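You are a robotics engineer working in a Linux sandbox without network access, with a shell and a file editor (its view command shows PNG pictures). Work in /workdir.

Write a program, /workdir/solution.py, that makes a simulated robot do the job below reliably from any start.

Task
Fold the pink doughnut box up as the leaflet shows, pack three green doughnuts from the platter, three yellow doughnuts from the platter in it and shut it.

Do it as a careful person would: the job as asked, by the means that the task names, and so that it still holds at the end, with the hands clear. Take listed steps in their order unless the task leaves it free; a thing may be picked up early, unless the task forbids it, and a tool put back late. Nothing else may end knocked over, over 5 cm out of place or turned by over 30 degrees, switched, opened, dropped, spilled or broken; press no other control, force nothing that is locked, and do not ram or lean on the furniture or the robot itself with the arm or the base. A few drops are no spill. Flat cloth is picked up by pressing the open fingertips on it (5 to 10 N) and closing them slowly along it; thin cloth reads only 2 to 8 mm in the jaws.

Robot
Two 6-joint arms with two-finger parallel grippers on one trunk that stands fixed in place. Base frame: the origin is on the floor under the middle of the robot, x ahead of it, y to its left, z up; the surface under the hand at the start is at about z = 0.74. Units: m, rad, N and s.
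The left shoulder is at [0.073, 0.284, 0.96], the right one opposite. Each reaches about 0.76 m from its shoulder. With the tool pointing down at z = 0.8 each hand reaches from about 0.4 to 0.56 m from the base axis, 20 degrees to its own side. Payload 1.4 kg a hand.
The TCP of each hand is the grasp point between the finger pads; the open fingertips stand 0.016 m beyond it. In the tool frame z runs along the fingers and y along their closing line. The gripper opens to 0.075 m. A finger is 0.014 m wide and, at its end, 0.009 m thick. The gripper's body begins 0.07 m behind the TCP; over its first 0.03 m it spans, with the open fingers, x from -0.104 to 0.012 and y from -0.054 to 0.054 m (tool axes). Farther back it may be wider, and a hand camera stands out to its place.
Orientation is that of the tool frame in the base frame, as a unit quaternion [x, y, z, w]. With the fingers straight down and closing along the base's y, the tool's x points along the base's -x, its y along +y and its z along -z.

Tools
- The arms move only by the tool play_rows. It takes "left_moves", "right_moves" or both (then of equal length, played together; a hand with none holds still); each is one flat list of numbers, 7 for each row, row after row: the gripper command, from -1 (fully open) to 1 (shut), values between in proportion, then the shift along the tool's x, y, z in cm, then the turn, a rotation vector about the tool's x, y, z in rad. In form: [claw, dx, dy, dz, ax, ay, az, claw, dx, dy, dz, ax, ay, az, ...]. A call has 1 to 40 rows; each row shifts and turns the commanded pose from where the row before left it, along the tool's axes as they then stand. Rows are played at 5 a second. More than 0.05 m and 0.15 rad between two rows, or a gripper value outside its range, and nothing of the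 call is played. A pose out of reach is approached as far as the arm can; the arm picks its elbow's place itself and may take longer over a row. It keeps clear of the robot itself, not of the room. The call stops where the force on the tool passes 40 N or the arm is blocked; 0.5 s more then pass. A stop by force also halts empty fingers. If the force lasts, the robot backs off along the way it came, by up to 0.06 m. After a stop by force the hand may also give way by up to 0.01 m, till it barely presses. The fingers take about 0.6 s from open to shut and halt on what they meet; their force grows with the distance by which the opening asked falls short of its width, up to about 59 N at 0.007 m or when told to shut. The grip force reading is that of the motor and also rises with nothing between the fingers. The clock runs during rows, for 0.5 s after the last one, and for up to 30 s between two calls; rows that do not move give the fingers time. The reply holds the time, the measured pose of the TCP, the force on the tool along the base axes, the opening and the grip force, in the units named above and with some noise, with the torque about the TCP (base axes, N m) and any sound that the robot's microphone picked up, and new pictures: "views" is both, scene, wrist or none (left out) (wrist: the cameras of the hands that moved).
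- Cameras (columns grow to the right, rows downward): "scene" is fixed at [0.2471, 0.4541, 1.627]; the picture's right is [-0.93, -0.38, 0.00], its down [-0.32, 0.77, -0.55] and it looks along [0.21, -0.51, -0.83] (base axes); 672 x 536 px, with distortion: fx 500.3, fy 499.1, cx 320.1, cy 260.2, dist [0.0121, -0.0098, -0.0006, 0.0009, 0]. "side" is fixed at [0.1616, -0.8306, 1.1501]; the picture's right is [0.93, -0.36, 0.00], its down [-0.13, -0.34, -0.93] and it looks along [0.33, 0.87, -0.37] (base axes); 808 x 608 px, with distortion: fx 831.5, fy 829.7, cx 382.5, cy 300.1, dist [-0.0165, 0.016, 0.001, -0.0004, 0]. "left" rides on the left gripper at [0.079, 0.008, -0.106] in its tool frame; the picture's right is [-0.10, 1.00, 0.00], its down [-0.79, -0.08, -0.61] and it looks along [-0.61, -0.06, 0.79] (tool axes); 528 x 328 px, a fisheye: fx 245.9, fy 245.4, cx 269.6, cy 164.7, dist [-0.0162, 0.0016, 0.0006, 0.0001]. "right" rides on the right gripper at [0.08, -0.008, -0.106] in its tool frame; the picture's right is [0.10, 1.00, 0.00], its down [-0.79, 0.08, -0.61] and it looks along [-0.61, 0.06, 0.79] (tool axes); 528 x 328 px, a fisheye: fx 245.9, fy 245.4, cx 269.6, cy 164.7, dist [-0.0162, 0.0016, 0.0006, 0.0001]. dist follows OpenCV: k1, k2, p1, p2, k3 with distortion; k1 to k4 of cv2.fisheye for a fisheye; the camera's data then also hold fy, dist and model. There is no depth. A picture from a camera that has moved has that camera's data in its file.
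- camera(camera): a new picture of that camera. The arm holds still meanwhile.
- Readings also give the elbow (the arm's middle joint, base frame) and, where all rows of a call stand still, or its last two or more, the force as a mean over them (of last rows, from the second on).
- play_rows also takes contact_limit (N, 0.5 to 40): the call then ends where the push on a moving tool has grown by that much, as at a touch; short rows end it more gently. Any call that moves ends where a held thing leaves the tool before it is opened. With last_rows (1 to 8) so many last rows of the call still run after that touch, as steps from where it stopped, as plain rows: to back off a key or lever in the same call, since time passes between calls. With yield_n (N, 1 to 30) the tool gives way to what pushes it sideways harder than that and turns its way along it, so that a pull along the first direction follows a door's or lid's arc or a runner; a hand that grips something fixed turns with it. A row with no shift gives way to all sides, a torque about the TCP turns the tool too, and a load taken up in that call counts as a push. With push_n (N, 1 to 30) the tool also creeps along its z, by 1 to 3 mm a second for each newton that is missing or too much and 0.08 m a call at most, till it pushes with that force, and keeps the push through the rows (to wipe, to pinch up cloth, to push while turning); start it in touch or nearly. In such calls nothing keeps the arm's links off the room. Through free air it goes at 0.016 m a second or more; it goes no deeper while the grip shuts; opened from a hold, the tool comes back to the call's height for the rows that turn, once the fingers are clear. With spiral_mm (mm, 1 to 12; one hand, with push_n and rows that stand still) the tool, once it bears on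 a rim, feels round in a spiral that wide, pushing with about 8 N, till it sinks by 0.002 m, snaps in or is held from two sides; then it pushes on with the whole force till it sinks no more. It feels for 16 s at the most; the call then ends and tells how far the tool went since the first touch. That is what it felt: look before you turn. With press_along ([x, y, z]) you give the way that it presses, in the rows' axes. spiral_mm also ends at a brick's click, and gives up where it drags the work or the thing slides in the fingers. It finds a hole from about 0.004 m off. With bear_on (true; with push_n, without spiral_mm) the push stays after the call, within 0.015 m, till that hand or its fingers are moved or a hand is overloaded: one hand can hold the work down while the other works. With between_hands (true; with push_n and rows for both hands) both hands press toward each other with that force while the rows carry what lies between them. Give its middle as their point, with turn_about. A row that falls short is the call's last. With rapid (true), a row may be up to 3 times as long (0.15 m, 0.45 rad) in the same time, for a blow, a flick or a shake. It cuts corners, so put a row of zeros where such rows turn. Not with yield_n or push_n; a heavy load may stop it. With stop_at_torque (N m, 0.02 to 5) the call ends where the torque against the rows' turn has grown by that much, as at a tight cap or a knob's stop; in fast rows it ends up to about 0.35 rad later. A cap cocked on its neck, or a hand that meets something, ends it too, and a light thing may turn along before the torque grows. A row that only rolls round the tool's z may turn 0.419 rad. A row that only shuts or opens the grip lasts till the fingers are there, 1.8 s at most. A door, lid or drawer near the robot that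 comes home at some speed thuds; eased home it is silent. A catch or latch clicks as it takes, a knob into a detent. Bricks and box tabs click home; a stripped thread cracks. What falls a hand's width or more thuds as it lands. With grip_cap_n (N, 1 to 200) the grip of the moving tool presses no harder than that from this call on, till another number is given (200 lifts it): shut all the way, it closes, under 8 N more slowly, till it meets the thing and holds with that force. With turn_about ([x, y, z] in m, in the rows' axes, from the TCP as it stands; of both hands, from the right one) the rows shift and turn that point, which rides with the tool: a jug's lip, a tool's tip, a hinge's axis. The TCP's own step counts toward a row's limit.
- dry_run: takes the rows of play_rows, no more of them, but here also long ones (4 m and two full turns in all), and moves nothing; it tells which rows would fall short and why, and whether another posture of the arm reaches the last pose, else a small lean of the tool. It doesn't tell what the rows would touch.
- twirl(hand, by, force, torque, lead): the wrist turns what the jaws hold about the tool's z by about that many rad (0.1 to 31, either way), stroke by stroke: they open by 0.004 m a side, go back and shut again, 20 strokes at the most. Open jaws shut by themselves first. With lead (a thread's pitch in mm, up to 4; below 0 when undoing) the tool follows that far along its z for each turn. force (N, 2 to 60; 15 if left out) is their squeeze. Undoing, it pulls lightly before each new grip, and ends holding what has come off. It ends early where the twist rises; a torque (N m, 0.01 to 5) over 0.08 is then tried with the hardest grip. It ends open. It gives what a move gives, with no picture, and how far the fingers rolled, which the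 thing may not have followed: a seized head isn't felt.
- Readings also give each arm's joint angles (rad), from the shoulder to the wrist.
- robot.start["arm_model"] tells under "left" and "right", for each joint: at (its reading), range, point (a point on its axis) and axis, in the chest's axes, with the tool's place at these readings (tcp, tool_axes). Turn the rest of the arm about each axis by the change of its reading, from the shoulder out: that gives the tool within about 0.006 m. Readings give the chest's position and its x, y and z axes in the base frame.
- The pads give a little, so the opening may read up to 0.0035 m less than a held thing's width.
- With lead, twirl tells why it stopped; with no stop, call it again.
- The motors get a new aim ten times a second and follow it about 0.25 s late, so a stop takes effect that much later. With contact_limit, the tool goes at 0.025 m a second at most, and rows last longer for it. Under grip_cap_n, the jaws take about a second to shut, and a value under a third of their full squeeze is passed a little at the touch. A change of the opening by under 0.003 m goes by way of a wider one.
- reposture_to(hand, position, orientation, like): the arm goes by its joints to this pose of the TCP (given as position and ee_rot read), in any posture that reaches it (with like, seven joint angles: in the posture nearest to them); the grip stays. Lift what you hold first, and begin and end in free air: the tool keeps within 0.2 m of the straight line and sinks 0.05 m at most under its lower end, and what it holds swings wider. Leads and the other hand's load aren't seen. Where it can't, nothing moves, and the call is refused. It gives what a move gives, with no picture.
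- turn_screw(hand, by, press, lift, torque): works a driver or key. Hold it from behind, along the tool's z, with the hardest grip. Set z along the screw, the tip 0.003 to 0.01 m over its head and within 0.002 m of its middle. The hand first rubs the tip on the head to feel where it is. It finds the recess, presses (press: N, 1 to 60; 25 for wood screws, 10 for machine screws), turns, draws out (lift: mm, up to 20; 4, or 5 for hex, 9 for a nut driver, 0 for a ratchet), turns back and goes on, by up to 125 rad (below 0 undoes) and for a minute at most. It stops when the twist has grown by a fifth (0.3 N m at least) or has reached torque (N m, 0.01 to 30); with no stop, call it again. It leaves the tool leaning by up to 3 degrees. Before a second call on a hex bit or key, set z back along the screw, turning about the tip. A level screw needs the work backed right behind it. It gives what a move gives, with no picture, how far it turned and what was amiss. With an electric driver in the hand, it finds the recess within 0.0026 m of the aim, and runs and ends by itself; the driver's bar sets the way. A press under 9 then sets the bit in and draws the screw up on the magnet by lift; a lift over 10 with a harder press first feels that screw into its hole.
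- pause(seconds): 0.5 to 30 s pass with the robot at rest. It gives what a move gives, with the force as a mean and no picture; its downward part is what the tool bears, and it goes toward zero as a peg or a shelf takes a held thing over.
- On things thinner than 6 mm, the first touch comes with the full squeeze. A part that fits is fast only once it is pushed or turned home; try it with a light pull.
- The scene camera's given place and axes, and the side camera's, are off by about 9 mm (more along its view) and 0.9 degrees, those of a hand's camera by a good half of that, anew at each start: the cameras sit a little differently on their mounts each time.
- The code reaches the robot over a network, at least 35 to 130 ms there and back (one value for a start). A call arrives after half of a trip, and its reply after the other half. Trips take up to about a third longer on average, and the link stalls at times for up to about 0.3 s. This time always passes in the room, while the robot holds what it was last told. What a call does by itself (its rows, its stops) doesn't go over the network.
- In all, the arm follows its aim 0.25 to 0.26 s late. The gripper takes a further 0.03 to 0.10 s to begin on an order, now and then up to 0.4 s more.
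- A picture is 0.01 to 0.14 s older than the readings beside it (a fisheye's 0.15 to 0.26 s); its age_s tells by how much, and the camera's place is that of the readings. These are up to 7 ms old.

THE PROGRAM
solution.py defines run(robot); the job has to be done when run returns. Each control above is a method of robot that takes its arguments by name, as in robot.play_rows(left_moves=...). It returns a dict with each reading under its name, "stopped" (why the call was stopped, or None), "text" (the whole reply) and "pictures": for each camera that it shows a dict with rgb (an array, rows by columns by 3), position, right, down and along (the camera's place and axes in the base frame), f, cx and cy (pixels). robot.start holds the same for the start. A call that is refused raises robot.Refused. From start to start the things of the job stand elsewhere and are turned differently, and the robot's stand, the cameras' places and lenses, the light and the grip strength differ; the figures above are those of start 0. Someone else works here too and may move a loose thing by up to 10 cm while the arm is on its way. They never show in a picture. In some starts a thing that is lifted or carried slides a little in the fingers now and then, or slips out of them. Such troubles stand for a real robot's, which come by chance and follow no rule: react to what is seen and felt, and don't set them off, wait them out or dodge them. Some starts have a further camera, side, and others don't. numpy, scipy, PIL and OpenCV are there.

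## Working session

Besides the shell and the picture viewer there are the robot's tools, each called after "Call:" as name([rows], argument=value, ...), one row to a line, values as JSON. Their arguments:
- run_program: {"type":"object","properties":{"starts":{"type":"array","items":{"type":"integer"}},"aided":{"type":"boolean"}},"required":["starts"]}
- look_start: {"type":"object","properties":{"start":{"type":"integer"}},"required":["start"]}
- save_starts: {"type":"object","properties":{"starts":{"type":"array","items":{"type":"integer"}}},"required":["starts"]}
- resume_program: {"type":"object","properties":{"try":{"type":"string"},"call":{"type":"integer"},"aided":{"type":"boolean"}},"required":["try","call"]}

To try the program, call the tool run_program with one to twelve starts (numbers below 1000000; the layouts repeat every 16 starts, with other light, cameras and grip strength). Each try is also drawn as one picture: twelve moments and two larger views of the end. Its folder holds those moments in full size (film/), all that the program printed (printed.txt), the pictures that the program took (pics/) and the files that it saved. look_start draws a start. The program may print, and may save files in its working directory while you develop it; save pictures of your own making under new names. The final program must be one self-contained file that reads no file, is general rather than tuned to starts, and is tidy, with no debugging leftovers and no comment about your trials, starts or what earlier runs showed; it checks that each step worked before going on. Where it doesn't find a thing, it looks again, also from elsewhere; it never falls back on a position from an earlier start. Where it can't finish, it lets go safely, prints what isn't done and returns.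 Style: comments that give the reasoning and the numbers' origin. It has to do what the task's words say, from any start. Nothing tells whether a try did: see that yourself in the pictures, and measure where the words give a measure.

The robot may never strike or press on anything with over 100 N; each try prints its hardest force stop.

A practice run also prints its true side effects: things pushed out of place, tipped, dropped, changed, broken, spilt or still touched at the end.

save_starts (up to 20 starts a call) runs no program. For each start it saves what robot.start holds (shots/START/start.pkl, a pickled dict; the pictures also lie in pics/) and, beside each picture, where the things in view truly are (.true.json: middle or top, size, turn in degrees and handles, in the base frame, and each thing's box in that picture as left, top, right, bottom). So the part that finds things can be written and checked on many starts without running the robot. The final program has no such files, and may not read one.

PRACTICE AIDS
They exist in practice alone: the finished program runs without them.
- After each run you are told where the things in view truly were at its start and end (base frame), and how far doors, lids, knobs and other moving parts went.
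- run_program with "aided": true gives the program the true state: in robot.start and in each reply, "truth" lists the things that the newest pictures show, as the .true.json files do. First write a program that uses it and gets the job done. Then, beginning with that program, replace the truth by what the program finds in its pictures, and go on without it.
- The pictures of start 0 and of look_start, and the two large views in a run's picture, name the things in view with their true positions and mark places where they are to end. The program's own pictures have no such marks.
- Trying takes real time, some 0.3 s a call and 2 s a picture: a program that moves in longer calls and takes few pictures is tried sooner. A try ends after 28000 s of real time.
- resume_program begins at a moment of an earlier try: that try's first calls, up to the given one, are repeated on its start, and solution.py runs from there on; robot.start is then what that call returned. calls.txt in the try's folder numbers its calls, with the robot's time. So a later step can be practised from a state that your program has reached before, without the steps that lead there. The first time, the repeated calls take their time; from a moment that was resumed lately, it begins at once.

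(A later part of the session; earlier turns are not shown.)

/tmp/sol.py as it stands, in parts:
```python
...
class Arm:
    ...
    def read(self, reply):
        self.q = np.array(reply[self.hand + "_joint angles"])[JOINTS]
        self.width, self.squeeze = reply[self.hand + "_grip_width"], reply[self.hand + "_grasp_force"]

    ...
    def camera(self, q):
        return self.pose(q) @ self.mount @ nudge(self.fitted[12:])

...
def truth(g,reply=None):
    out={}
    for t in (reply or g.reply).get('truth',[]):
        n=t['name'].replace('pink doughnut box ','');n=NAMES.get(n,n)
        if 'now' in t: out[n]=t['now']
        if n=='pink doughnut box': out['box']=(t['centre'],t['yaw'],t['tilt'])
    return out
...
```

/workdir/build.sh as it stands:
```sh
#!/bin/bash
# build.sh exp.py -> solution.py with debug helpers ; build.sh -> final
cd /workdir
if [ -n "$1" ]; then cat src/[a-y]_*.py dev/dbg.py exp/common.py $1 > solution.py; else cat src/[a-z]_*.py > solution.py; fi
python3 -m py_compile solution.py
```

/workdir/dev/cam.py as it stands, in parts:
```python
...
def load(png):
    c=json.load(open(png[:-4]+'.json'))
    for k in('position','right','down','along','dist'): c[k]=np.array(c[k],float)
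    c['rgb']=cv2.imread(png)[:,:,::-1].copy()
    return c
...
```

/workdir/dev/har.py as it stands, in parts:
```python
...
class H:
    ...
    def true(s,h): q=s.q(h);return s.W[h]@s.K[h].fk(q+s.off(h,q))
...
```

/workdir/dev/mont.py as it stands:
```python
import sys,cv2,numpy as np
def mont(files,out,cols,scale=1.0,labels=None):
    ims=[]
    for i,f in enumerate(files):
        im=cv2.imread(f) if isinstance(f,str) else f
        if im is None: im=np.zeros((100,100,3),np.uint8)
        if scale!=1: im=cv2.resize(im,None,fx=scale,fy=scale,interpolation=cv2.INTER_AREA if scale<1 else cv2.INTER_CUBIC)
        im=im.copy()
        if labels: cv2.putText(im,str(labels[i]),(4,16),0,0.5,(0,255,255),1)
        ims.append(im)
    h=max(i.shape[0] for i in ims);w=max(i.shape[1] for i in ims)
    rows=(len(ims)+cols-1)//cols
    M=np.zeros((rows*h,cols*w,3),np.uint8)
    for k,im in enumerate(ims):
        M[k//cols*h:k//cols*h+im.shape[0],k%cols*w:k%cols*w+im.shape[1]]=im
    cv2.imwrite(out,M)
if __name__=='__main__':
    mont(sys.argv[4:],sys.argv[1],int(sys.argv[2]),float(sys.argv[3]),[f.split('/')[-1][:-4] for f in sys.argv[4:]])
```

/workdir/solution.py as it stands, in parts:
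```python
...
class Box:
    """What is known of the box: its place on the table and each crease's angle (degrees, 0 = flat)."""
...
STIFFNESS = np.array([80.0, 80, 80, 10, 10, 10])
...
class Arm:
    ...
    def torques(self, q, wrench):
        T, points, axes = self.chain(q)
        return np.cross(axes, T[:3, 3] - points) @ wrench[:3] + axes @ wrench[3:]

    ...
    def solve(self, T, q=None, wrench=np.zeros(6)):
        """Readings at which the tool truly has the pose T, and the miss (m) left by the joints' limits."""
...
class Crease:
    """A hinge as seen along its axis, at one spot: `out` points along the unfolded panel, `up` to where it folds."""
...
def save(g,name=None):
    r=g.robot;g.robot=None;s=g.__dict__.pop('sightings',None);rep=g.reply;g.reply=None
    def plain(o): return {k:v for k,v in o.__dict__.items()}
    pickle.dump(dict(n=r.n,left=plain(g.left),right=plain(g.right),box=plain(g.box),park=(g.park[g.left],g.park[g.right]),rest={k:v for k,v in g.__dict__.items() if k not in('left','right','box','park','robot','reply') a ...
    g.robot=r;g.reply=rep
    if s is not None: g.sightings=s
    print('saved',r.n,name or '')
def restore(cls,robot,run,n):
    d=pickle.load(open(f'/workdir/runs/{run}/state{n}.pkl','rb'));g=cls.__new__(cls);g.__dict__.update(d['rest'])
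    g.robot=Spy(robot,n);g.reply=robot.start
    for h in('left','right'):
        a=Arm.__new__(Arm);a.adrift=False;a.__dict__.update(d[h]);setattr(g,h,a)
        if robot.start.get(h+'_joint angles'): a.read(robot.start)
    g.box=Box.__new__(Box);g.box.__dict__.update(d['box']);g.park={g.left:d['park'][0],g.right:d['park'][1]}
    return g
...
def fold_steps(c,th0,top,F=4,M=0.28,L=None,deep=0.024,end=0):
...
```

Call:
run_program(starts=[14,28], aided=true)

```text
start 14: the program ran to its end; ended at 349 s after 110 calls; force stops 0; side effects: none; picture: runs/052_start14/film.png
truly, at the start (base frame, m): pink doughnut box middle [0.449, 0.243, 0.741], turned -5.0 degrees; green doughnut middle [0.445, -0.131, 0.755], turned -69.0 degrees; pink doughnut box inside top [0.449, 0.245, 0.743], turned -5.0 degrees; green doughnut middle [0.385, -0.039, 0.755], turned 78.0 degrees; green doughnut middle [0.537, -0.07, 0.755], turned 2.0 degrees; yellow doughnut middle [0.522, -0.147, 0.755], turned 73.0 degrees; yellow doughnut middle [0.369, -0.115, 0.755], turned 149.0 degrees; yellow doughnut middle [0.461, -0.055, 0.755], turned -140.0 degrees; pink doughnut box left front ear middle [0.307, 0.148, 0.741], turned to -0.0 degrees (shut 90.0, open 0.0); pink doughnut box left side middle [0.316, 0.255, 0.741], turned to 0.0 degrees (shut 90.0, open 0.0); pink doughnut box front wall middle [0.44, 0.138, 0.741], turned to -0.0 degrees (shut 90.0, open 0.0); pink doughnut box wall top middle [0.437, 0.11, 0.741], turned to -0.0 degrees (shut 90.0, open 0.0); pink doughnut box inner wall middle [0.435, 0.083, 0.741], turned to -0.0 degrees (shut 90.0, open 0.0); platter middle [0.453, -0.093, 0.746], turned -102.0 degrees; pink doughnut box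 left back ear middle [0.326, 0.361, 0.741], turned to 0.0 degrees (shut 90.0, open 0.0); pink doughnut box back wall middle [0.459, 0.349, 0.741], turned to -0.0 degrees (shut 90.0, open 0.0)
truly, at the end (base frame, m): pink doughnut box middle [0.364, 0.2, 0.742], turned 1.0 degrees; green doughnut middle [0.445, -0.131, 0.755], turned -69.0 degrees; pink doughnut box inside top [0.363, 0.202, 0.743], turned 1.0 degrees; green doughnut middle [0.385, -0.039, 0.755], turned 78.0 degrees; green doughnut middle [0.537, -0.07, 0.755], turned 2.0 degrees; yellow doughnut middle [0.522, -0.147, 0.755], turned 73.0 degrees; yellow doughnut middle [0.369, -0.115, 0.755], turned 149.0 degrees; yellow doughnut middle [0.461, -0.055, 0.755], turned -140.0 degrees; pink doughnut box inner wall middle [0.365, 0.105, 0.804], turned to 40.6 degrees (shut 90.0, open 0.0); pink doughnut box wall top middle [0.365, 0.089, 0.784], turned to 40.8 degrees (shut 90.0, open 0.0); pink doughnut box front wall middle [0.365, 0.103, 0.761], turned to 52.1 degrees (shut 90.0, open 0.0); pink doughnut box lid middle [0.361, 0.407, 0.741], turned to 0.0 degrees (shut 90.0, open 0.0); pink doughnut box left front ear middle [0.281, 0.116, 0.77], turned to 81.2 degrees (shut 90.0, open 0.0); pink doughnut box right front ear middle [0.448, 0.119, 0.769], turned to 81.9 degrees (shut 90.0, open 0.0); pink doughnut box back wall middle [0.362, 0.306, 0.742], turned to -0.0 degrees (shut 90.0, open 0.0); pink doughnut box lid flap middle [0.36, 0.504, 0.742], turned to 0.1 degrees (shut 90.0, open 0.0)
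truly, parts that move: pink doughnut box left front ear turns from 90 (shut) to 0 (open) degrees: -0 at the start, -10.9 to 137.7 on the way, 81.2 at the end; pink doughnut box left side turns from 90 (shut) to 0 (open) degrees: 0 at the start, 0 to 141.3 on the way, 79.6 at the end; pink doughnut box front wall turns from 90 (shut) to 0 (open) degrees: -0 at the start, -0.2 to 92.9 on the way, 52.1 at the end; pink doughnut box wall top turns from 90 (shut) to 0 (open) degrees: -0 at the start, -0 to 76.1 on the way, 40.8 at the end; pink doughnut box inner wall turns from 90 (shut) to 0 (open) degrees: -0 at the start, -0.5 to 73.4 on the way, 40.6 at the end; pink doughnut box left back ear turns from 90 (shut) to 0 (open) degrees: 0 at the start, -11.1 to 0.2 on the way, -1.1 at the end; pink doughnut box back wall turns from 90 (shut) to 0 (open) degrees: -0 at the start, -0.2 to 0.2 on the way, -0 at the end; pink doughnut box left lid wing turns from 90 (shut) to 0 (open) degrees: 0 at the start, 0 to 0.1 on the way, 0.1 at the end
saved 14 
  look 1.01 [22,-11] -6 
pinch fs -1 m0.6 e-2 [w69 g10 F18] [w24 g0 F7]  => 17.2
26 load l[80,0,23] e[-1,0,-1] r[0,0,0] F[4,0,12] R17 w2.4 g15 box[-6,7,1]y1t0 fs=141 ffe=-8 fbe=-8
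27 top l[82,0,23] e[11,0,14] r[-1,-3,0] F[-3,0,21] R16 w4.5 g13 box[-6,7,1]y1t0 ffe=-13 fbe=-13
fold fs -1 m0.5 17>142 [w2 g15 F12]  => 83.2
carry [0,1,-2] 
twist ffe 1 l79 m0.2 e[1,0,4] [w2 g51 F9]  => 75.0 moved [-1,4,-7]
carry [-2,-2,-5] 
pinch ns 1 m0.4 e5 [w62 g14 F22] [w39 g14 F14]  => 18.7
47 load l[-84,-1,28] e[0,-1,0] r[0,1,0] F[-2,0,14] R13 w2.1 g51 box[-5,3,1]y1t0 ns=135 ffe=75
48 top l[-81,-1,24] e[-10,-1,15] r[0,3,0] F[-1,1,18] R16 w4.3 g13 box[-5,3,1]y1t0 ns=141 nbe=-11 nfe=-11
fold ns 1 m0.1 19>134 [w2 g51 F14]  => 82.0
twist nfe 1 l83 m0.6 e[3,0,3] [w2 g51 F8]  => 73.3 moved [-5,3,47]
pinch iw -1 m0.6 e0 [w69 g11 F22] [w0 g34 F8]  => 3.1
pinch iw -1 m0.6 e1 [w68 g10 F22] [w37 g17 F12]  => 11.5
73 lever True l[-39,-152,109] e[2,0,0] r[0,0,0] F[0,0,-2] R2 w75.0 g0 box[-6,7,2]y1t0 iw=33 nfe=73 wt=12 ns=82 fs=82 nbe=-1
78 lever True l[-38,-136,108] e[1,1,-1] r[0,0,0] F[0,-1,-2] R1 w74.9 g0 box[-6,6,2]y1t0 iw=40 nfe=78 wt=40
pinch fw -1 m0.7 e-2 [w65 g10 F17] [w41 g14 F13]  => 20.0
89 top13 l[-41,-87,32] e[-1,-7,5] r[-4,1,1] F[0,-1,16] R17 w25.5 g9 box[-5,6,1]y1t0 wt=47 fw=87 nfe=97 iw=32 ffe=98 fs=79
90 lever True l[-40,-94,110] e[1,1,1] r[0,0,0] F[0,0,-2] R1 w75.2 g0 box[-6,9,1]y0t0 wt=41 nfe=78 fw=46 ffe=77
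carry [-2,2,0] 
saved 92 
tuck (-1, -10) 0.000 0.26
  look 0.59 [-10,4] 1 
  OFF TRUTH [-10,0,-6]
97 rise r[-2,-64,51] e[-2,3,-1] r[0,0,0] F[1,-5,-1] R4 w46.3 g2 box[-6,5,2]y-0t0 wt=36 iw=35 fw=93 ffe=105 nfe=104
99 over r[0,-58,54] e[0,4,9] r[1,0,1] F[-1,-6,13] R12 w45.9 g0 box[-6,5,1]y-0t0 wt=32 iw=54
101 over r[2,-57,58] e[2,4,22] r[2,0,0] F[0,-1,18] R17 w45.8 g0 box[-6,5,1]y-0t0 iw=59
103 down r[2,-57,57] e[2,9,33] r[3,-1,0] F[-1,-1,16] R15 w37.7 g5 box[-6,5,1]y-0t0 iw=56 wt=36
105 down r[4,-66,57] e[4,9,43] r[3,-1,1] F[-2,-3,14] R14 w14.3 g2 box[-6,5,1]y-0t0 wt=47 iw=42
107 shut r[5,-71,57] e[5,7,42] r[3,-2,1] F[-1,-2,14] R14 w0.2 g39 box[-5,5,1]y-0t0 wt=52 iw=39
109 end r[-15,-78,92] e[-1,1,-2] r[0,0,0] F[0,0,-3] R1 w59.7 g0 box[-5,5,2]y-0t0 wt=41 fw=52 nfe=81 ffe=82
saved 110

start 28: the program ran to its end; ended at 319 s after 110 calls; force stops 0; side effects: none; picture: runs/052_start28/film.png
truly, at the start (base frame, m): pink doughnut box middle [0.399, 0.234, 0.741], turned -7.0 degrees; green doughnut middle [0.421, -0.054, 0.755], turned 114.0 degrees; pink doughnut box inside top [0.399, 0.236, 0.743], turned -7.0 degrees; green doughnut middle [0.448, -0.207, 0.755], turned -170.0 degrees; green doughnut middle [0.511, -0.117, 0.755], turned 43.0 degrees; yellow doughnut middle [0.525, -0.193, 0.755], turned -99.0 degrees; yellow doughnut middle [0.435, -0.13, 0.755], turned -28.0 degrees; yellow doughnut middle [0.498, -0.04, 0.755], turned -175.0 degrees; purple t-shirt middle [0.375, -0.473, 0.77]; pink doughnut box left front ear middle [0.254, 0.143, 0.741], turned to -0.0 degrees (shut 90.0, open 0.0); washing basket middle [0.37, -0.465, 0.762], turned -90.0 degrees; pink doughnut box front wall middle [0.386, 0.129, 0.741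], turned to -0.0 degrees (shut 90.0, open 0.0); pink doughnut box wall top middle [0.383, 0.101, 0.741], turned to -0.0 degrees (shut 90.0, open 0.0); pink doughnut box inner wall middle [0.38, 0.074, 0.741], turned to -0.0 degrees (shut 90.0, open 0.0); pink doughnut box left side middle [0.266, 0.25, 0.741], turned to 0.0 degrees (shut 90.0, open 0.0); pink doughnut box right front ear middle [0.519, 0.112, 0.741], turned to -0.0 degrees (shut 90.0, open 0.0)
truly, at the end (base frame, m): pink doughnut box middle [0.412, 0.248, 0.742], turned 10.0 degrees; green doughnut middle [0.421, -0.054, 0.755], turned 114.0 degrees; pink doughnut box inside top [0.412, 0.25, 0.743], turned 10.0 degrees; green doughnut middle [0.448, -0.207, 0.755], turned -170.0 degrees; green doughnut middle [0.511, -0.117, 0.755], turned 43.0 degrees; yellow doughnut middle [0.525, -0.193, 0.755], turned -99.0 degrees; yellow doughnut middle [0.435, -0.13, 0.755], turned -28.0 degrees; yellow doughnut middle [0.498, -0.04, 0.755], turned -175.0 degrees; pink doughnut box wall top middle [0.436, 0.116, 0.742], turned to 0.9 degrees (shut 90.0, open 0.0); pink doughnut box inner wall middle [0.441, 0.089, 0.742], turned to 0.5 degrees (shut 90.0, open 0.0); pink doughnut box front wall middle [0.431, 0.143, 0.742], turned to -0.0 degrees (shut 90.0, open 0.0); pink doughnut box left front ear middle [0.345, 0.147, 0.77], turned to 72.0 degrees (shut 90.0, open 0.0); pink doughnut box right front ear middle [0.518, 0.173, 0.772], turned to 59.7 degrees (shut 90.0, open 0.0); pink doughnut box left side middle [0.302, 0.228, 0.766], turned to 82.4 degrees (shut 90.0, open 0.0); pink doughnut box right side middle [0.526, 0.269, 0.765], turned to 75.3 degrees (shut 90.0, open 0.0); platter middle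 [0.473, -0.124, 0.746], turned 10.0 degrees
truly, parts that move: pink doughnut box left front ear turns from 90 (shut) to 0 (open) degrees: -0 at the start, -16 to 136.1 on the way, 72 at the end; pink doughnut box front wall turns from 90 (shut) to 0 (open) degrees: -0 at the start, -0.1 to 0.7 on the way, -0 at the end; pink doughnut box wall top turns from 90 (shut) to 0 (open) degrees: -0 at the start, -0 to 3 on the way, 0.9 at the end; pink doughnut box inner wall turns from 90 (shut) to 0 (open) degrees: -0 at the start, -0.1 to 2.5 on the way, 0.5 at the end; pink doughnut box left side turns from 90 (shut) to 0 (open) degrees: 0 at the start, 0 to 143.7 on the way, 82.4 at the end; pink doughnut box right front ear turns from 90 (shut) to 0 (open) degrees: -0 at the start, -10.5 to 133.1 on the way, 59.7 at the end; pink doughnut box left back ear turns from 90 (shut) to 0 (open) degrees: 0 at the start, -16.3 to 0.2 on the way, -3.1 at the end; pink doughnut box back wall turns from 90 (shut) to 0 (open) degrees: -0 at the start, -0.2 to 0.2 on the way, -0.1 at the end
saved 14 
  look 0.98 [20,-26] -1 
pinch fs -1 m0.6 e-5 [w69 g10 F18] [w18 g0 F7]  => 14.8
pinch fs -1 m0.6 e-4 [w71 g8 F18] [w42 g12 F9]  => 18.0
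  TXT 33 stopped in row 26 (left hand): the arm was blocked; the commanded pose is now the measured one
33 top l[83,0,27] e[0,0,0] r[0,0,0] F[0,0,0] R2 w2.3 g18 box[7,-5,4]y-2t1 fs=141 ffe=-10 fbe=-11
fold fs -1 m0.4 18>142 [w2 g18 F0] STOP => 75.5
carry [-1,4,-9] 
  look 0.00 [0,0] 0 ffe=75+-10(75.2)
  OFF TRUTH [19,35,-292]
twist ffe 1 l79 m0.3 e[1,0,5] [w2 g55 F10]  => 75.2 moved [-19,-35,292]
carry [-1,-5,-1] 
pinch ns 1 m0.4 e6 [w61 g9 F21] [w16 g0 F11]  => 16.5
54 load l[-82,1,28] e[2,1,1] r[0,0,0] F[-2,0,16] R15 w1.5 g54 box[7,-12,1]y-2t0 ns=134 ffe=75
55 top l[-78,0,21] e[-7,0,12] r[0,2,0] F[-1,1,20] R17 w6.0 g8 box[7,-12,1]y-2t0 ns=144 nbe=-16 nfe=-16
fold ns 1 m0.2 16>134 [w2 g54 F16]  => 83.1
  OFF TRUTH [6,-8,-74]
twist nfe 1 l83 m0.6 e[3,0,3] [w2 g54 F8]  => 72.0 moved [-6,8,74]
pinch iw -1 m0.7 e-0 [w71 g8 F23] [w0 g29 F13]  => 1.6
pinch iw -1 m0.6 e-0 [w67 g12 F23] [w0 g13 F11]  => 2.0
pinch iw -1 m0.6 e1 [w64 g9 F22] [w0 g29 F9]  => 0.5
pinch iw -1 m0.6 e-0 [w65 g8 F19] [w0 g42 F7]  => 1.4
pinch iw -1 m0.6 e0 [w64 g11 F19] [w0 g0 F8]  => 1.6
pinch iw -1 m0.5 e-1 [w65 g7 F19] [w0 g29 F8]  => 1.7
pinch iw -1 m0.5 e1 [w64 g6 F18] [w0 g42 F8]  => 1.4
```

```bash
cd /workdir/dev && ls ../runs/052_start14/pics | grep png | tail -18 | tr '\n' ' '; python3 - <<'E'
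import glob,cv2
from mont import mont
fs=sorted(glob.glob('/workdir/runs/052_start14/pics/*.png'))[-16:]
L=[f for f in fs if 'left' in f][-7:];R=[f for f in fs if 'right' in f][-7:]
sel=[R[0],R[1],R[2],L[0],L[2],R[6]]
mont([cv2.imread(f) for f in sel],'/workdir/view/a.png',3,1.0,[f.split('/')[-1][:3] for f in sel])
E
```

```text
119_left.png 121_left.png 123_left.png 127_right.png 128_right.png 129_left.png 130_right.png 131_left.png 132_right.png 133_left.png 134_right.png 135_left.png 136_right.png 138_left.png 139_right.png 140_left.png 141_right.png 142_left.png 
```

View /workdir/view/a.png

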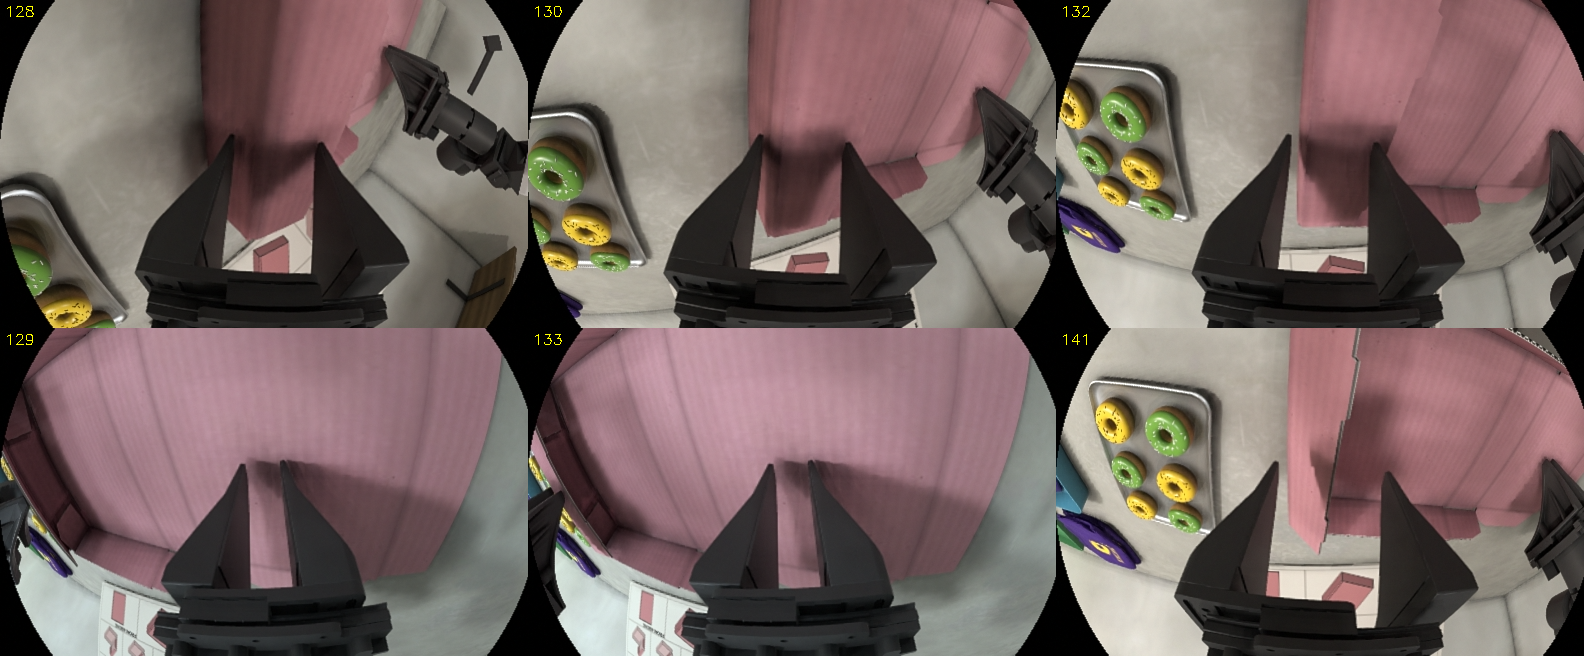

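```bash
cd /workdir && python3 - <<'E'
import json,glob
seen={}
for f in sorted(glob.glob('shots/*/pics/*.true.json')):
    d=json.load(open(f))
    for t in (d if isinstance(d,list) else d.get('things',d)):
        if 'box' in t['name'] and t['name'] not in seen and 'shots/11' in f: seen[t['name']]=t
for k,v in seen.items(): print({a:b for a,b in v.items() if a!='box'})
E
ls runs/052_start14/pics | grep -v png | tail -4; ls runs/052_start14
```

```text
{'name': 'pink doughnut box', 'centre': [0.334, 0.189, 0.741], 'size': [0.218, 0.163, 0.003], 'yaw': 0.0, 'tilt': 0, 'foot_top_z': [0.74, 0.743]}
{'name': 'pink doughnut box inside', 'top': [0.334, 0.191, 0.743], 'size': [0.191, 0.126], 'yaw': 0.0}
{'name': 'pink doughnut box front wall', 'centre': [0.334, 0.083, 0.741], 'moves': 'turns', 'axis': [-1.0, 0.0, 0.0], 'pivot': [0.334, 0.107, 0.741], 'now': -0.0, 'shut_open': [90.0, 0.0]}
{'name': 'pink doughnut box wall top', 'centre': [0.334, 0.055, 0.741], 'moves': 'turns', 'axis': [-1.0, 0.0, 0.0], 'pivot': [0.334, 0.058, 0.741], 'now': -0.0, 'shut_open': [90.0, 0.0]}
{'name': 'pink doughnut box inner wall', 'centre': [0.334, 0.027, 0.741], 'handles': [[0.334, 0.011, 0.741]], 'moves': 'turns', 'axis': [-1.0, 0.0, 0.0], 'pivot': [0.334, 0.052, 0.741], 'now': -0.0, 'shut_open': [90.0, 0.0]}
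{'name': 'pink doughnut box left front ear', 'centre': [0.2, 0.082, 0.741], 'handles': [[0.21, 0.059, 0.741]], 'moves': 'turns', 'axis': [-1.0, 0.0, 0.0], 'pivot': [0.2, 0.111, 0.741], 'now': -0.0, 'shut_open': [90.0, 0.0]}
{'name': 'pink doughnut box left side', 'centre': [0.201, 0.189, 0.741], 'moves': 'turns', 'axis': [0.0, 1.0, 0.0], 'pivot': [0.225, 0.189, 0.741], 'now': 0.0, 'shut_open': [90.0, 0.0]}
{'name': 'pink doughnut box right front ear', 'centre': [0.467, 0.081, 0.741], 'handles': [[0.463, 0.058, 0.741]], 'moves': 'turns', 'axis': [-1.0, 0.0, 0.0], 'pivot': [0.468, 0.11, 0.741], 'now': -0.0, 'shut_open': [90.0, 0.0]}
{'name': 'pink doughnut box right side', 'centre': [0.468, 0.189, 0.741], 'moves': 'turns', 'axis': [0.0, -1.0, 0.0], 'pivot': [0.443, 0.189, 0.741], 'now': 0.0, 'shut_open': [90.0, 0.0]}
139_right.json
140_left.json
141_right.json
142_left.json
calls.txt
film
film.png
pics
printed.txt
solution.py
state110.pkl
state14.pkl
state92.pkl
```

```bash
cd /workdir/dev && python3 - <<'E'
import glob,cv2,numpy as np
fs=['/workdir/runs/052_start14/pics/%s_left.png'%n for n in ('129','131','133','142')]
ims=[]
for f in fs:
    i=cv2.imread(f)[0:260,0:130].astype(float);i=np.clip(255*(i/200)**0.6,0,255).astype(np.uint8)
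    ims.append(cv2.resize(i,None,fx=3,fy=3,interpolation=cv2.INTER_CUBIC))
cv2.imwrite('/workdir/view/a.png',np.hstack(ims))
E
```

```text
(no output)
```

View /workdir/view/a.png

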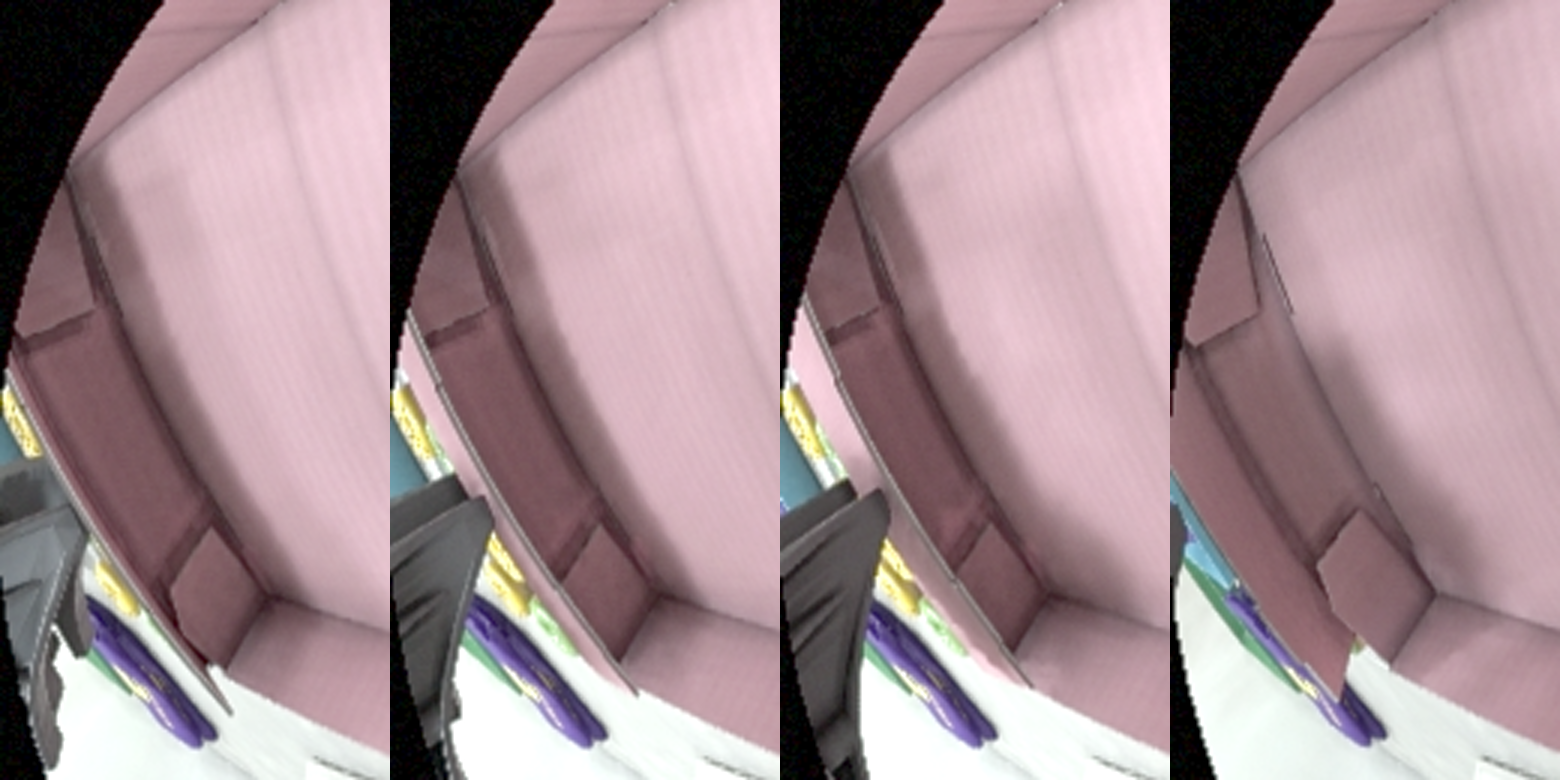

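```bash
cd /workdir
cat > exp/e10.py <<'E'
def run(robot):
    r=robot.camera(camera='left');r2=robot.camera(camera='scene')
    print(truth(None,r),truth(None,r2))
E
./build.sh exp/e10.py
```

```text
(no output)
```

Call:
resume_program(try="049_start14", call=102, aided=true)

```text
start 14: the program ran to its end; ended at 343 s after 2 calls; force stops 0; side effects: none; picture: runs/053_start14/film.png
truly, at the start (base frame, m): pink doughnut box middle [0.449, 0.243, 0.741], turned -5.0 degrees; green doughnut middle [0.445, -0.131, 0.755], turned -69.0 degrees; pink doughnut box inside top [0.449, 0.245, 0.743], turned -5.0 degrees; green doughnut middle [0.385, -0.039, 0.755], turned 78.0 degrees; green doughnut middle [0.537, -0.07, 0.755], turned 2.0 degrees; yellow doughnut middle [0.522, -0.147, 0.755], turned 73.0 degrees; yellow doughnut middle [0.369, -0.115, 0.755], turned 149.0 degrees; yellow doughnut middle [0.461, -0.055, 0.755], turned -140.0 degrees; pink doughnut box left front ear middle [0.307, 0.148, 0.741], turned to -0.0 degrees (shut 90.0, open 0.0); pink doughnut box left side middle [0.316, 0.255, 0.741], turned to 0.0 degrees (shut 90.0, open 0.0); pink doughnut box front wall middle [0.44, 0.138, 0.741], turned to -0.0 degrees (shut 90.0, open 0.0); pink doughnut box wall top middle [0.437, 0.11, 0.741], turned to -0.0 degrees (shut 90.0, open 0.0); pink doughnut box inner wall middle [0.435, 0.083, 0.741], turned to -0.0 degrees (shut 90.0, open 0.0); platter middle [0.453, -0.093, 0.746], turned -102.0 degrees; pink doughnut box left back ear middle [0.326, 0.361, 0.741], turned to 0.0 degrees (shut 90.0, open 0.0); pink doughnut box back wall middle [0.459, 0.349, 0.741], turned to -0.0 degrees (shut 90.0, open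 0.0)
truly, at the end (base frame, m): pink doughnut box middle [0.361, 0.168, 0.745], turned -1.0 degrees; green doughnut middle [0.445, -0.135, 0.755], turned -67.0 degrees; pink doughnut box inside top [0.361, 0.169, 0.746], turned -1.0 degrees; green doughnut middle [0.383, -0.044, 0.755], turned 80.0 degrees; green doughnut middle [0.536, -0.072, 0.755], turned 4.0 degrees; yellow doughnut middle [0.522, -0.149, 0.755], turned 75.0 degrees; yellow doughnut middle [0.369, -0.12, 0.755], turned 151.0 degrees; yellow doughnut middle [0.46, -0.058, 0.755], turned -138.0 degrees; pink doughnut box right back ear middle [0.474, 0.273, 0.766], turned to 0.9 degrees (shut 90.0, open 0.0); pink doughnut box right side middle [0.473, 0.167, 0.769], turned to 83.6 degrees (shut 90.0, open 0.0); pink doughnut box back wall middle [0.362, 0.274, 0.742], turned to 1.3 degrees (shut 90.0, open 0.0); pink doughnut box right lid wing middle [0.487, 0.377, 0.742], turned to 0.2 degrees (shut 90.0, open 0.0); pink doughnut box lid middle [0.363, 0.375, 0.741], turned to 0.5 degrees (shut 90.0, open 0.0); pink doughnut box right front ear middle [0.449, 0.072, 0.775], turned to 54.0 degrees (shut 90.0, open 0.0); pink doughnut box left back ear middle [0.248, 0.275, 0.765], turned to -0.6 degrees (shut 90.0, open 0.0); pink doughnut box left side middle [0.248, 0.17, 0.769], turned to 78.6 degrees (shut 90.0, open 0.0)
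truly, parts that move: pink doughnut box left front ear turns from 90 (shut) to 0 (open) degrees: -0 at the start, -0 to -0 on the way, -0 at the end; pink doughnut box left side turns from 90 (shut) to 0 (open) degrees: 0 at the start, 0 to 78.6 on the way, 78.6 at the end; pink doughnut box front wall turns from 90 (shut) to 0 (open) degrees: -0 at the start, -0 to -0 on the way, -0 at the end; pink doughnut box wall top turns from 90 (shut) to 0 (open) degrees: -0 at the start, -0 to -0 on the way, -0 at the end; pink doughnut box inner wall turns from 90 (shut) to 0 (open) degrees: -0 at the start, -0 to -0 on the way, -0 at the end; pink doughnut box left back ear turns from 90 (shut) to 0 (open) degrees: 0 at the start, -0.6 to 0 on the way, -0.6 at the end; pink doughnut box back wall turns from 90 (shut) to 0 (open) degrees: -0 at the start, -0 to 1.3 on the way, 1.3 at the end; pink doughnut box right back ear turns from 90 (shut) to 0 (open) degrees: 0.9 at the start, 0.9 to 0.9 on the way, 0.9 at the end
{'box': ([0.361, 0.168, 0.745], -1.0, 2), 'far back ear': 0.9, 'far side': 83.6, 'back wall': 1.3, 'far wing': 0.2, 'lid': 0.5, 'far front ear': 54.0, 'near back ear': -0.6, 'near side': 78.6} {'box': ([0.361, 0.168, 0.745], -1.0, 2), 'far back ear': 0.9, 'far side': 83.6, 'back wall': 1.3, 'far wing': 0.2, 'lid': 0.5, 'far front ear': 54.0, 'near back ear': -0.6, 'near side': 78.6}
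```

```bash
cd /workdir
cat > dev/feas2.py <<'E'
import sys,runpy,pickle,numpy as np
S=runpy.run_path('/workdir/solution.py');globals().update({k:v for k,v in S.items() if not k.startswith('__')})
class R: start={};Refused=Exception
g=restore(Rig,R,'052_start14',14);L=g.left
print(L.range.T)
def marg(arm,steps):
    q=None;m=0;mg=9
    for st in steps:
        q,e=arm.solve(st.T,q,st.wrench);m=max(m,e);c=q+arm.torques(q,st.wrench)/STIFFNESS;mg=min(mg,(c-arm.range[:,0]).min(),(arm.range[:,1]-c).min())
    return mg-m*100
for name in('near side','far side'):
  for yaw in(-20,0,20):
    print(name,'yaw',yaw,' y=',(0.2,0.25,0.3,0.35,0.4,0.45))
    for x in(0.34,0.37,0.40,0.43):
        row=[]
        for y in(0.2,0.25,0.3,0.35,0.4,0.45):
            b=Box((x,y,np.radians(yaw)));o=[]
            for al in(-0.05,0.05):
              for sd in(1,-1):
                P=fold_steps(Crease(b,name,al,sd),18,152);o.append((marg(L,[P[0][-1],P[1][-8],P[1][-4],P[1][-1]]),al,sd))
            m=max(o);row.append(f'{m[0]:5.2f}{"+" if m[1]>0 else "-"}{"+" if m[2]>0 else "-"}')
        print(x,' '.join(row))
E
python3 dev/feas2.py
```

```text
[[-2.583 -1.536  0.035 -1.536  0.035 -2.059]
 [ 3.019  2.059  3.054  1.536  3.107  2.059]]
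near side yaw -20  y= (0.2, 0.25, 0.3, 0.35, 0.4, 0.45)
0.34 -1.93-+ -1.12-+ -0.12--  0.06--  0.03-+ -0.01-+
0.37 -3.41+- -2.59-- -1.62-- -0.86-- -1.51-+ -1.50-+
0.4 -4.86+- -4.02-- -3.10-- -2.37-- -1.91-- -2.98-+
0.43 -6.27+- -5.44-- -4.55-- -3.84-- -3.36-- -4.09--
near side yaw 0  y= (0.2, 0.25, 0.3, 0.35, 0.4, 0.45)
0.34 -1.01++ -1.11++ -1.01-+ -1.11-+ -1.01-- -1.15--
0.37 -2.60++ -2.69-+ -2.60-+ -2.70+- -2.60-- -2.70--
0.4 -4.15++ -4.21-+ -4.15-+ -4.21+- -4.15-- -4.21--
0.43 -5.67++ -5.71-+ -5.67-+ -5.71+- -5.67-- -5.71--
near side yaw 20  y= (0.2, 0.25, 0.3, 0.35, 0.4, 0.45)
0.34  0.03+- -0.09++ -0.11++ -1.12+- -1.93-+ -2.90+-
0.37 -1.51+- -0.92++ -1.62++ -2.58++ -3.40-+ -4.31+-
0.4 -2.85++ -2.41++ -3.10++ -4.02++ -4.85-+ -5.71+-
0.43 -3.36++ -3.87++ -4.55++ -5.44++ -6.27-+ -7.11+-
far side yaw -20  y= (0.2, 0.25, 0.3, 0.35, 0.4, 0.45)
0.34  0.13--  0.23--  0.41--  0.57--  0.60--  0.53--
0.37  0.26--  0.35--  0.49--  0.52--  0.47--  0.57+-
0.4  0.38--  0.40--  0.40--  0.36--  0.50+-  0.53+-
0.43  0.24+-  0.34+-  0.37+-  0.43+-  0.42+-  0.38+-
far side yaw 0  y= (0.2, 0.25, 0.3, 0.35, 0.4, 0.45)
0.34  0.44++  0.23++ -0.12++  0.24--  0.45--  0.50--
0.37  0.48++  0.32++  0.17--  0.32--  0.48--  0.35--
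0.4  0.31++  0.40++  0.29--  0.40--  0.31--  0.40+-
0.43  0.31--  0.33--  0.31+-  0.33+-  0.31++  0.33++
far side yaw 20  y= (0.2, 0.25, 0.3, 0.35, 0.4, 0.45)
0.34  0.60++  0.57++  0.40++  0.23++  0.12++  0.32--
0.37  0.47++  0.52++  0.48++  0.34++  0.26++  0.37--
0.4  0.49-+  0.36++  0.40++  0.40++  0.38++  0.33-+
0.43  0.42-+  0.43-+  0.37-+  0.34-+  0.25-+ -0.45+-
```

```bash
cd /workdir && python3 - <<'E'
exec(open('dev/feas2.py').read().split("for name in")[0])
print('right arm near side')
for yaw in(-20,-10,0,15):
    ys=(0.18,0.22,0.25,0.28,0.31);print('yaw',yaw,ys)
    for x in(0.34,0.37,0.40,0.43):
        row=[]
        for y in ys:
            b=Box((x,y,np.radians(yaw)));o=[]
            for al in(-0.055,0.055):
              for sd in(1,-1):
                P=fold_steps(Crease(b,'near side',al,sd),78,152);o.append((marg(g.right,[P[0][-1],P[1][-8],P[1][-4],P[1][-1]]),al,sd))
            m=max(o);row.append(f'{m[0]:5.2f}{"+" if m[1]>0 else "-"}{"+" if m[2]>0 else "-"}')
        print(x,' '.join(row))
print('left arm, end only')
for yaw in(-45,-30,0,30,45):
    ys=(0.2,0.25,0.3,0.35,0.4);print('yaw',yaw,ys)
    for x in(0.31,0.34,0.37,0.40):
        row=[]
        for y in ys:
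            b=Box((x,y,np.radians(yaw)));o=[]
            for al in(-0.055,0.055):
              for sd in(1,-1):
                P=fold_steps(Crease(b,'near side',al,sd),78,152);o.append((marg(L,[P[1][-4],P[1][-1]]),al,sd))
            m=max(o);row.append(f'{m[0]:5.2f}{"+" if m[1]>0 else "-"}{"+" if m[2]>0 else "-"}')
        print(x,' '.join(row))
E
```

```text
[[-2.583 -1.536  0.035 -1.536  0.035 -2.059]
 [ 3.019  2.059  3.054  1.536  3.107  2.059]]
right arm near side
yaw -20 (0.18, 0.22, 0.25, 0.28, 0.31)
0.34 -4.93-+ -6.39-+ -8.21-+ -10.22-+ -11.82-+
0.37 -6.43-+ -7.72-+ -9.40-+ -11.75-+ -12.98-+
0.4 -8.12-+ -9.22-+ -11.02-+ -13.28-+ -14.36-+
0.43 -9.38-+ -10.63-+ -12.44-+ -12.69-+ -16.65-+
yaw -10 (0.18, 0.22, 0.25, 0.28, 0.31)
0.34 -10.09-+ -9.18-+ -9.68-+ -11.26-+ -13.32-+
0.37 -8.96-+ -9.52-+ -10.98-+ -12.43-+ -14.42-+
0.4 -10.71-+ -11.31-+ -12.39-+ -13.99-+ -16.07-+
0.43 -11.87-+ -12.72-+ -13.73-+ -15.26-+ -14.89-+
yaw 0 (0.18, 0.22, 0.25, 0.28, 0.31)
0.34 -7.83-+ -12.45-+ -11.33-+ -12.56-+ -14.51-+
0.37 -10.41-- -12.70-+ -11.87-- -14.26-+ -15.63-+
0.4 -9.57-- -10.42-- -11.62-- -15.53-+ -16.68--
0.43 -10.12-- -15.10-+ -12.74-- -16.76-- -17.74--
yaw 15 (0.18, 0.22, 0.25, 0.28, 0.31)
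0.34 -8.35-- -9.78-- -11.08-- -16.34-- -14.61--
0.37 -9.51-- -10.87-- -12.12-- -13.55-- -17.17--
0.4 -10.71-- -12.02-- -16.75-- -16.61-- -17.77--
0.43 -11.96-- -13.24-- -17.85-- -17.76-- -18.08--
left arm, end only
yaw -45 (0.2, 0.25, 0.3, 0.35, 0.4)
0.31  0.17--  0.28--  0.32-+  0.40-+  0.48-+
0.34  0.08--  0.20--  0.23--  0.30-+  0.37-+
0.37 -1.13--  0.11--  0.20--  0.20-+  0.26-+
0.4 -2.33-- -0.79--  0.11--  0.05--  0.15-+
yaw -30 (0.2, 0.25, 0.3, 0.35, 0.4)
0.31  0.10-+  0.19--  0.27--  0.31--  0.32-+
0.34 -1.25-+  0.10--  0.17--  0.24--  0.21-+
0.37 -2.59-- -1.21-- -0.02--  0.14--  0.15--
0.4 -3.90-- -2.60-- -1.47-- -0.55--  0.08--
yaw 0 (0.2, 0.25, 0.3, 0.35, 0.4)
0.31  0.16++  0.16+-  0.16-+  0.16-+  0.16--
0.34 -0.48++ -0.56+- -0.48-+ -0.55-+ -0.48--
0.37 -2.08++ -2.17+- -2.08-+ -2.16-+ -2.08--
0.4 -3.65++ -3.73+- -3.64-+ -3.73-+ -3.65--
yaw 30 (0.2, 0.25, 0.3, 0.35, 0.4)
0.31  0.32+-  0.28+-  0.27++  0.19++  0.10+-
0.34  0.21+-  0.19++  0.18++  0.10++ -1.24+-
0.37  0.10+-  0.14++ -0.02++ -1.21++ -2.58++
0.4  0.05++ -0.55++ -1.46++ -2.60++ -3.90++
yaw 45 (0.2, 0.25, 0.3, 0.35, 0.4)
0.31  0.48+-  0.40+-  0.32+-  0.28++  0.17++
0.34  0.38+-  0.30+-  0.23+-  0.20++  0.09++
0.37  0.27+-  0.20+-  0.13+-  0.11++ -1.12++
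0.4  0.15+-  0.04+-  0.08++ -0.78++ -2.32++
```

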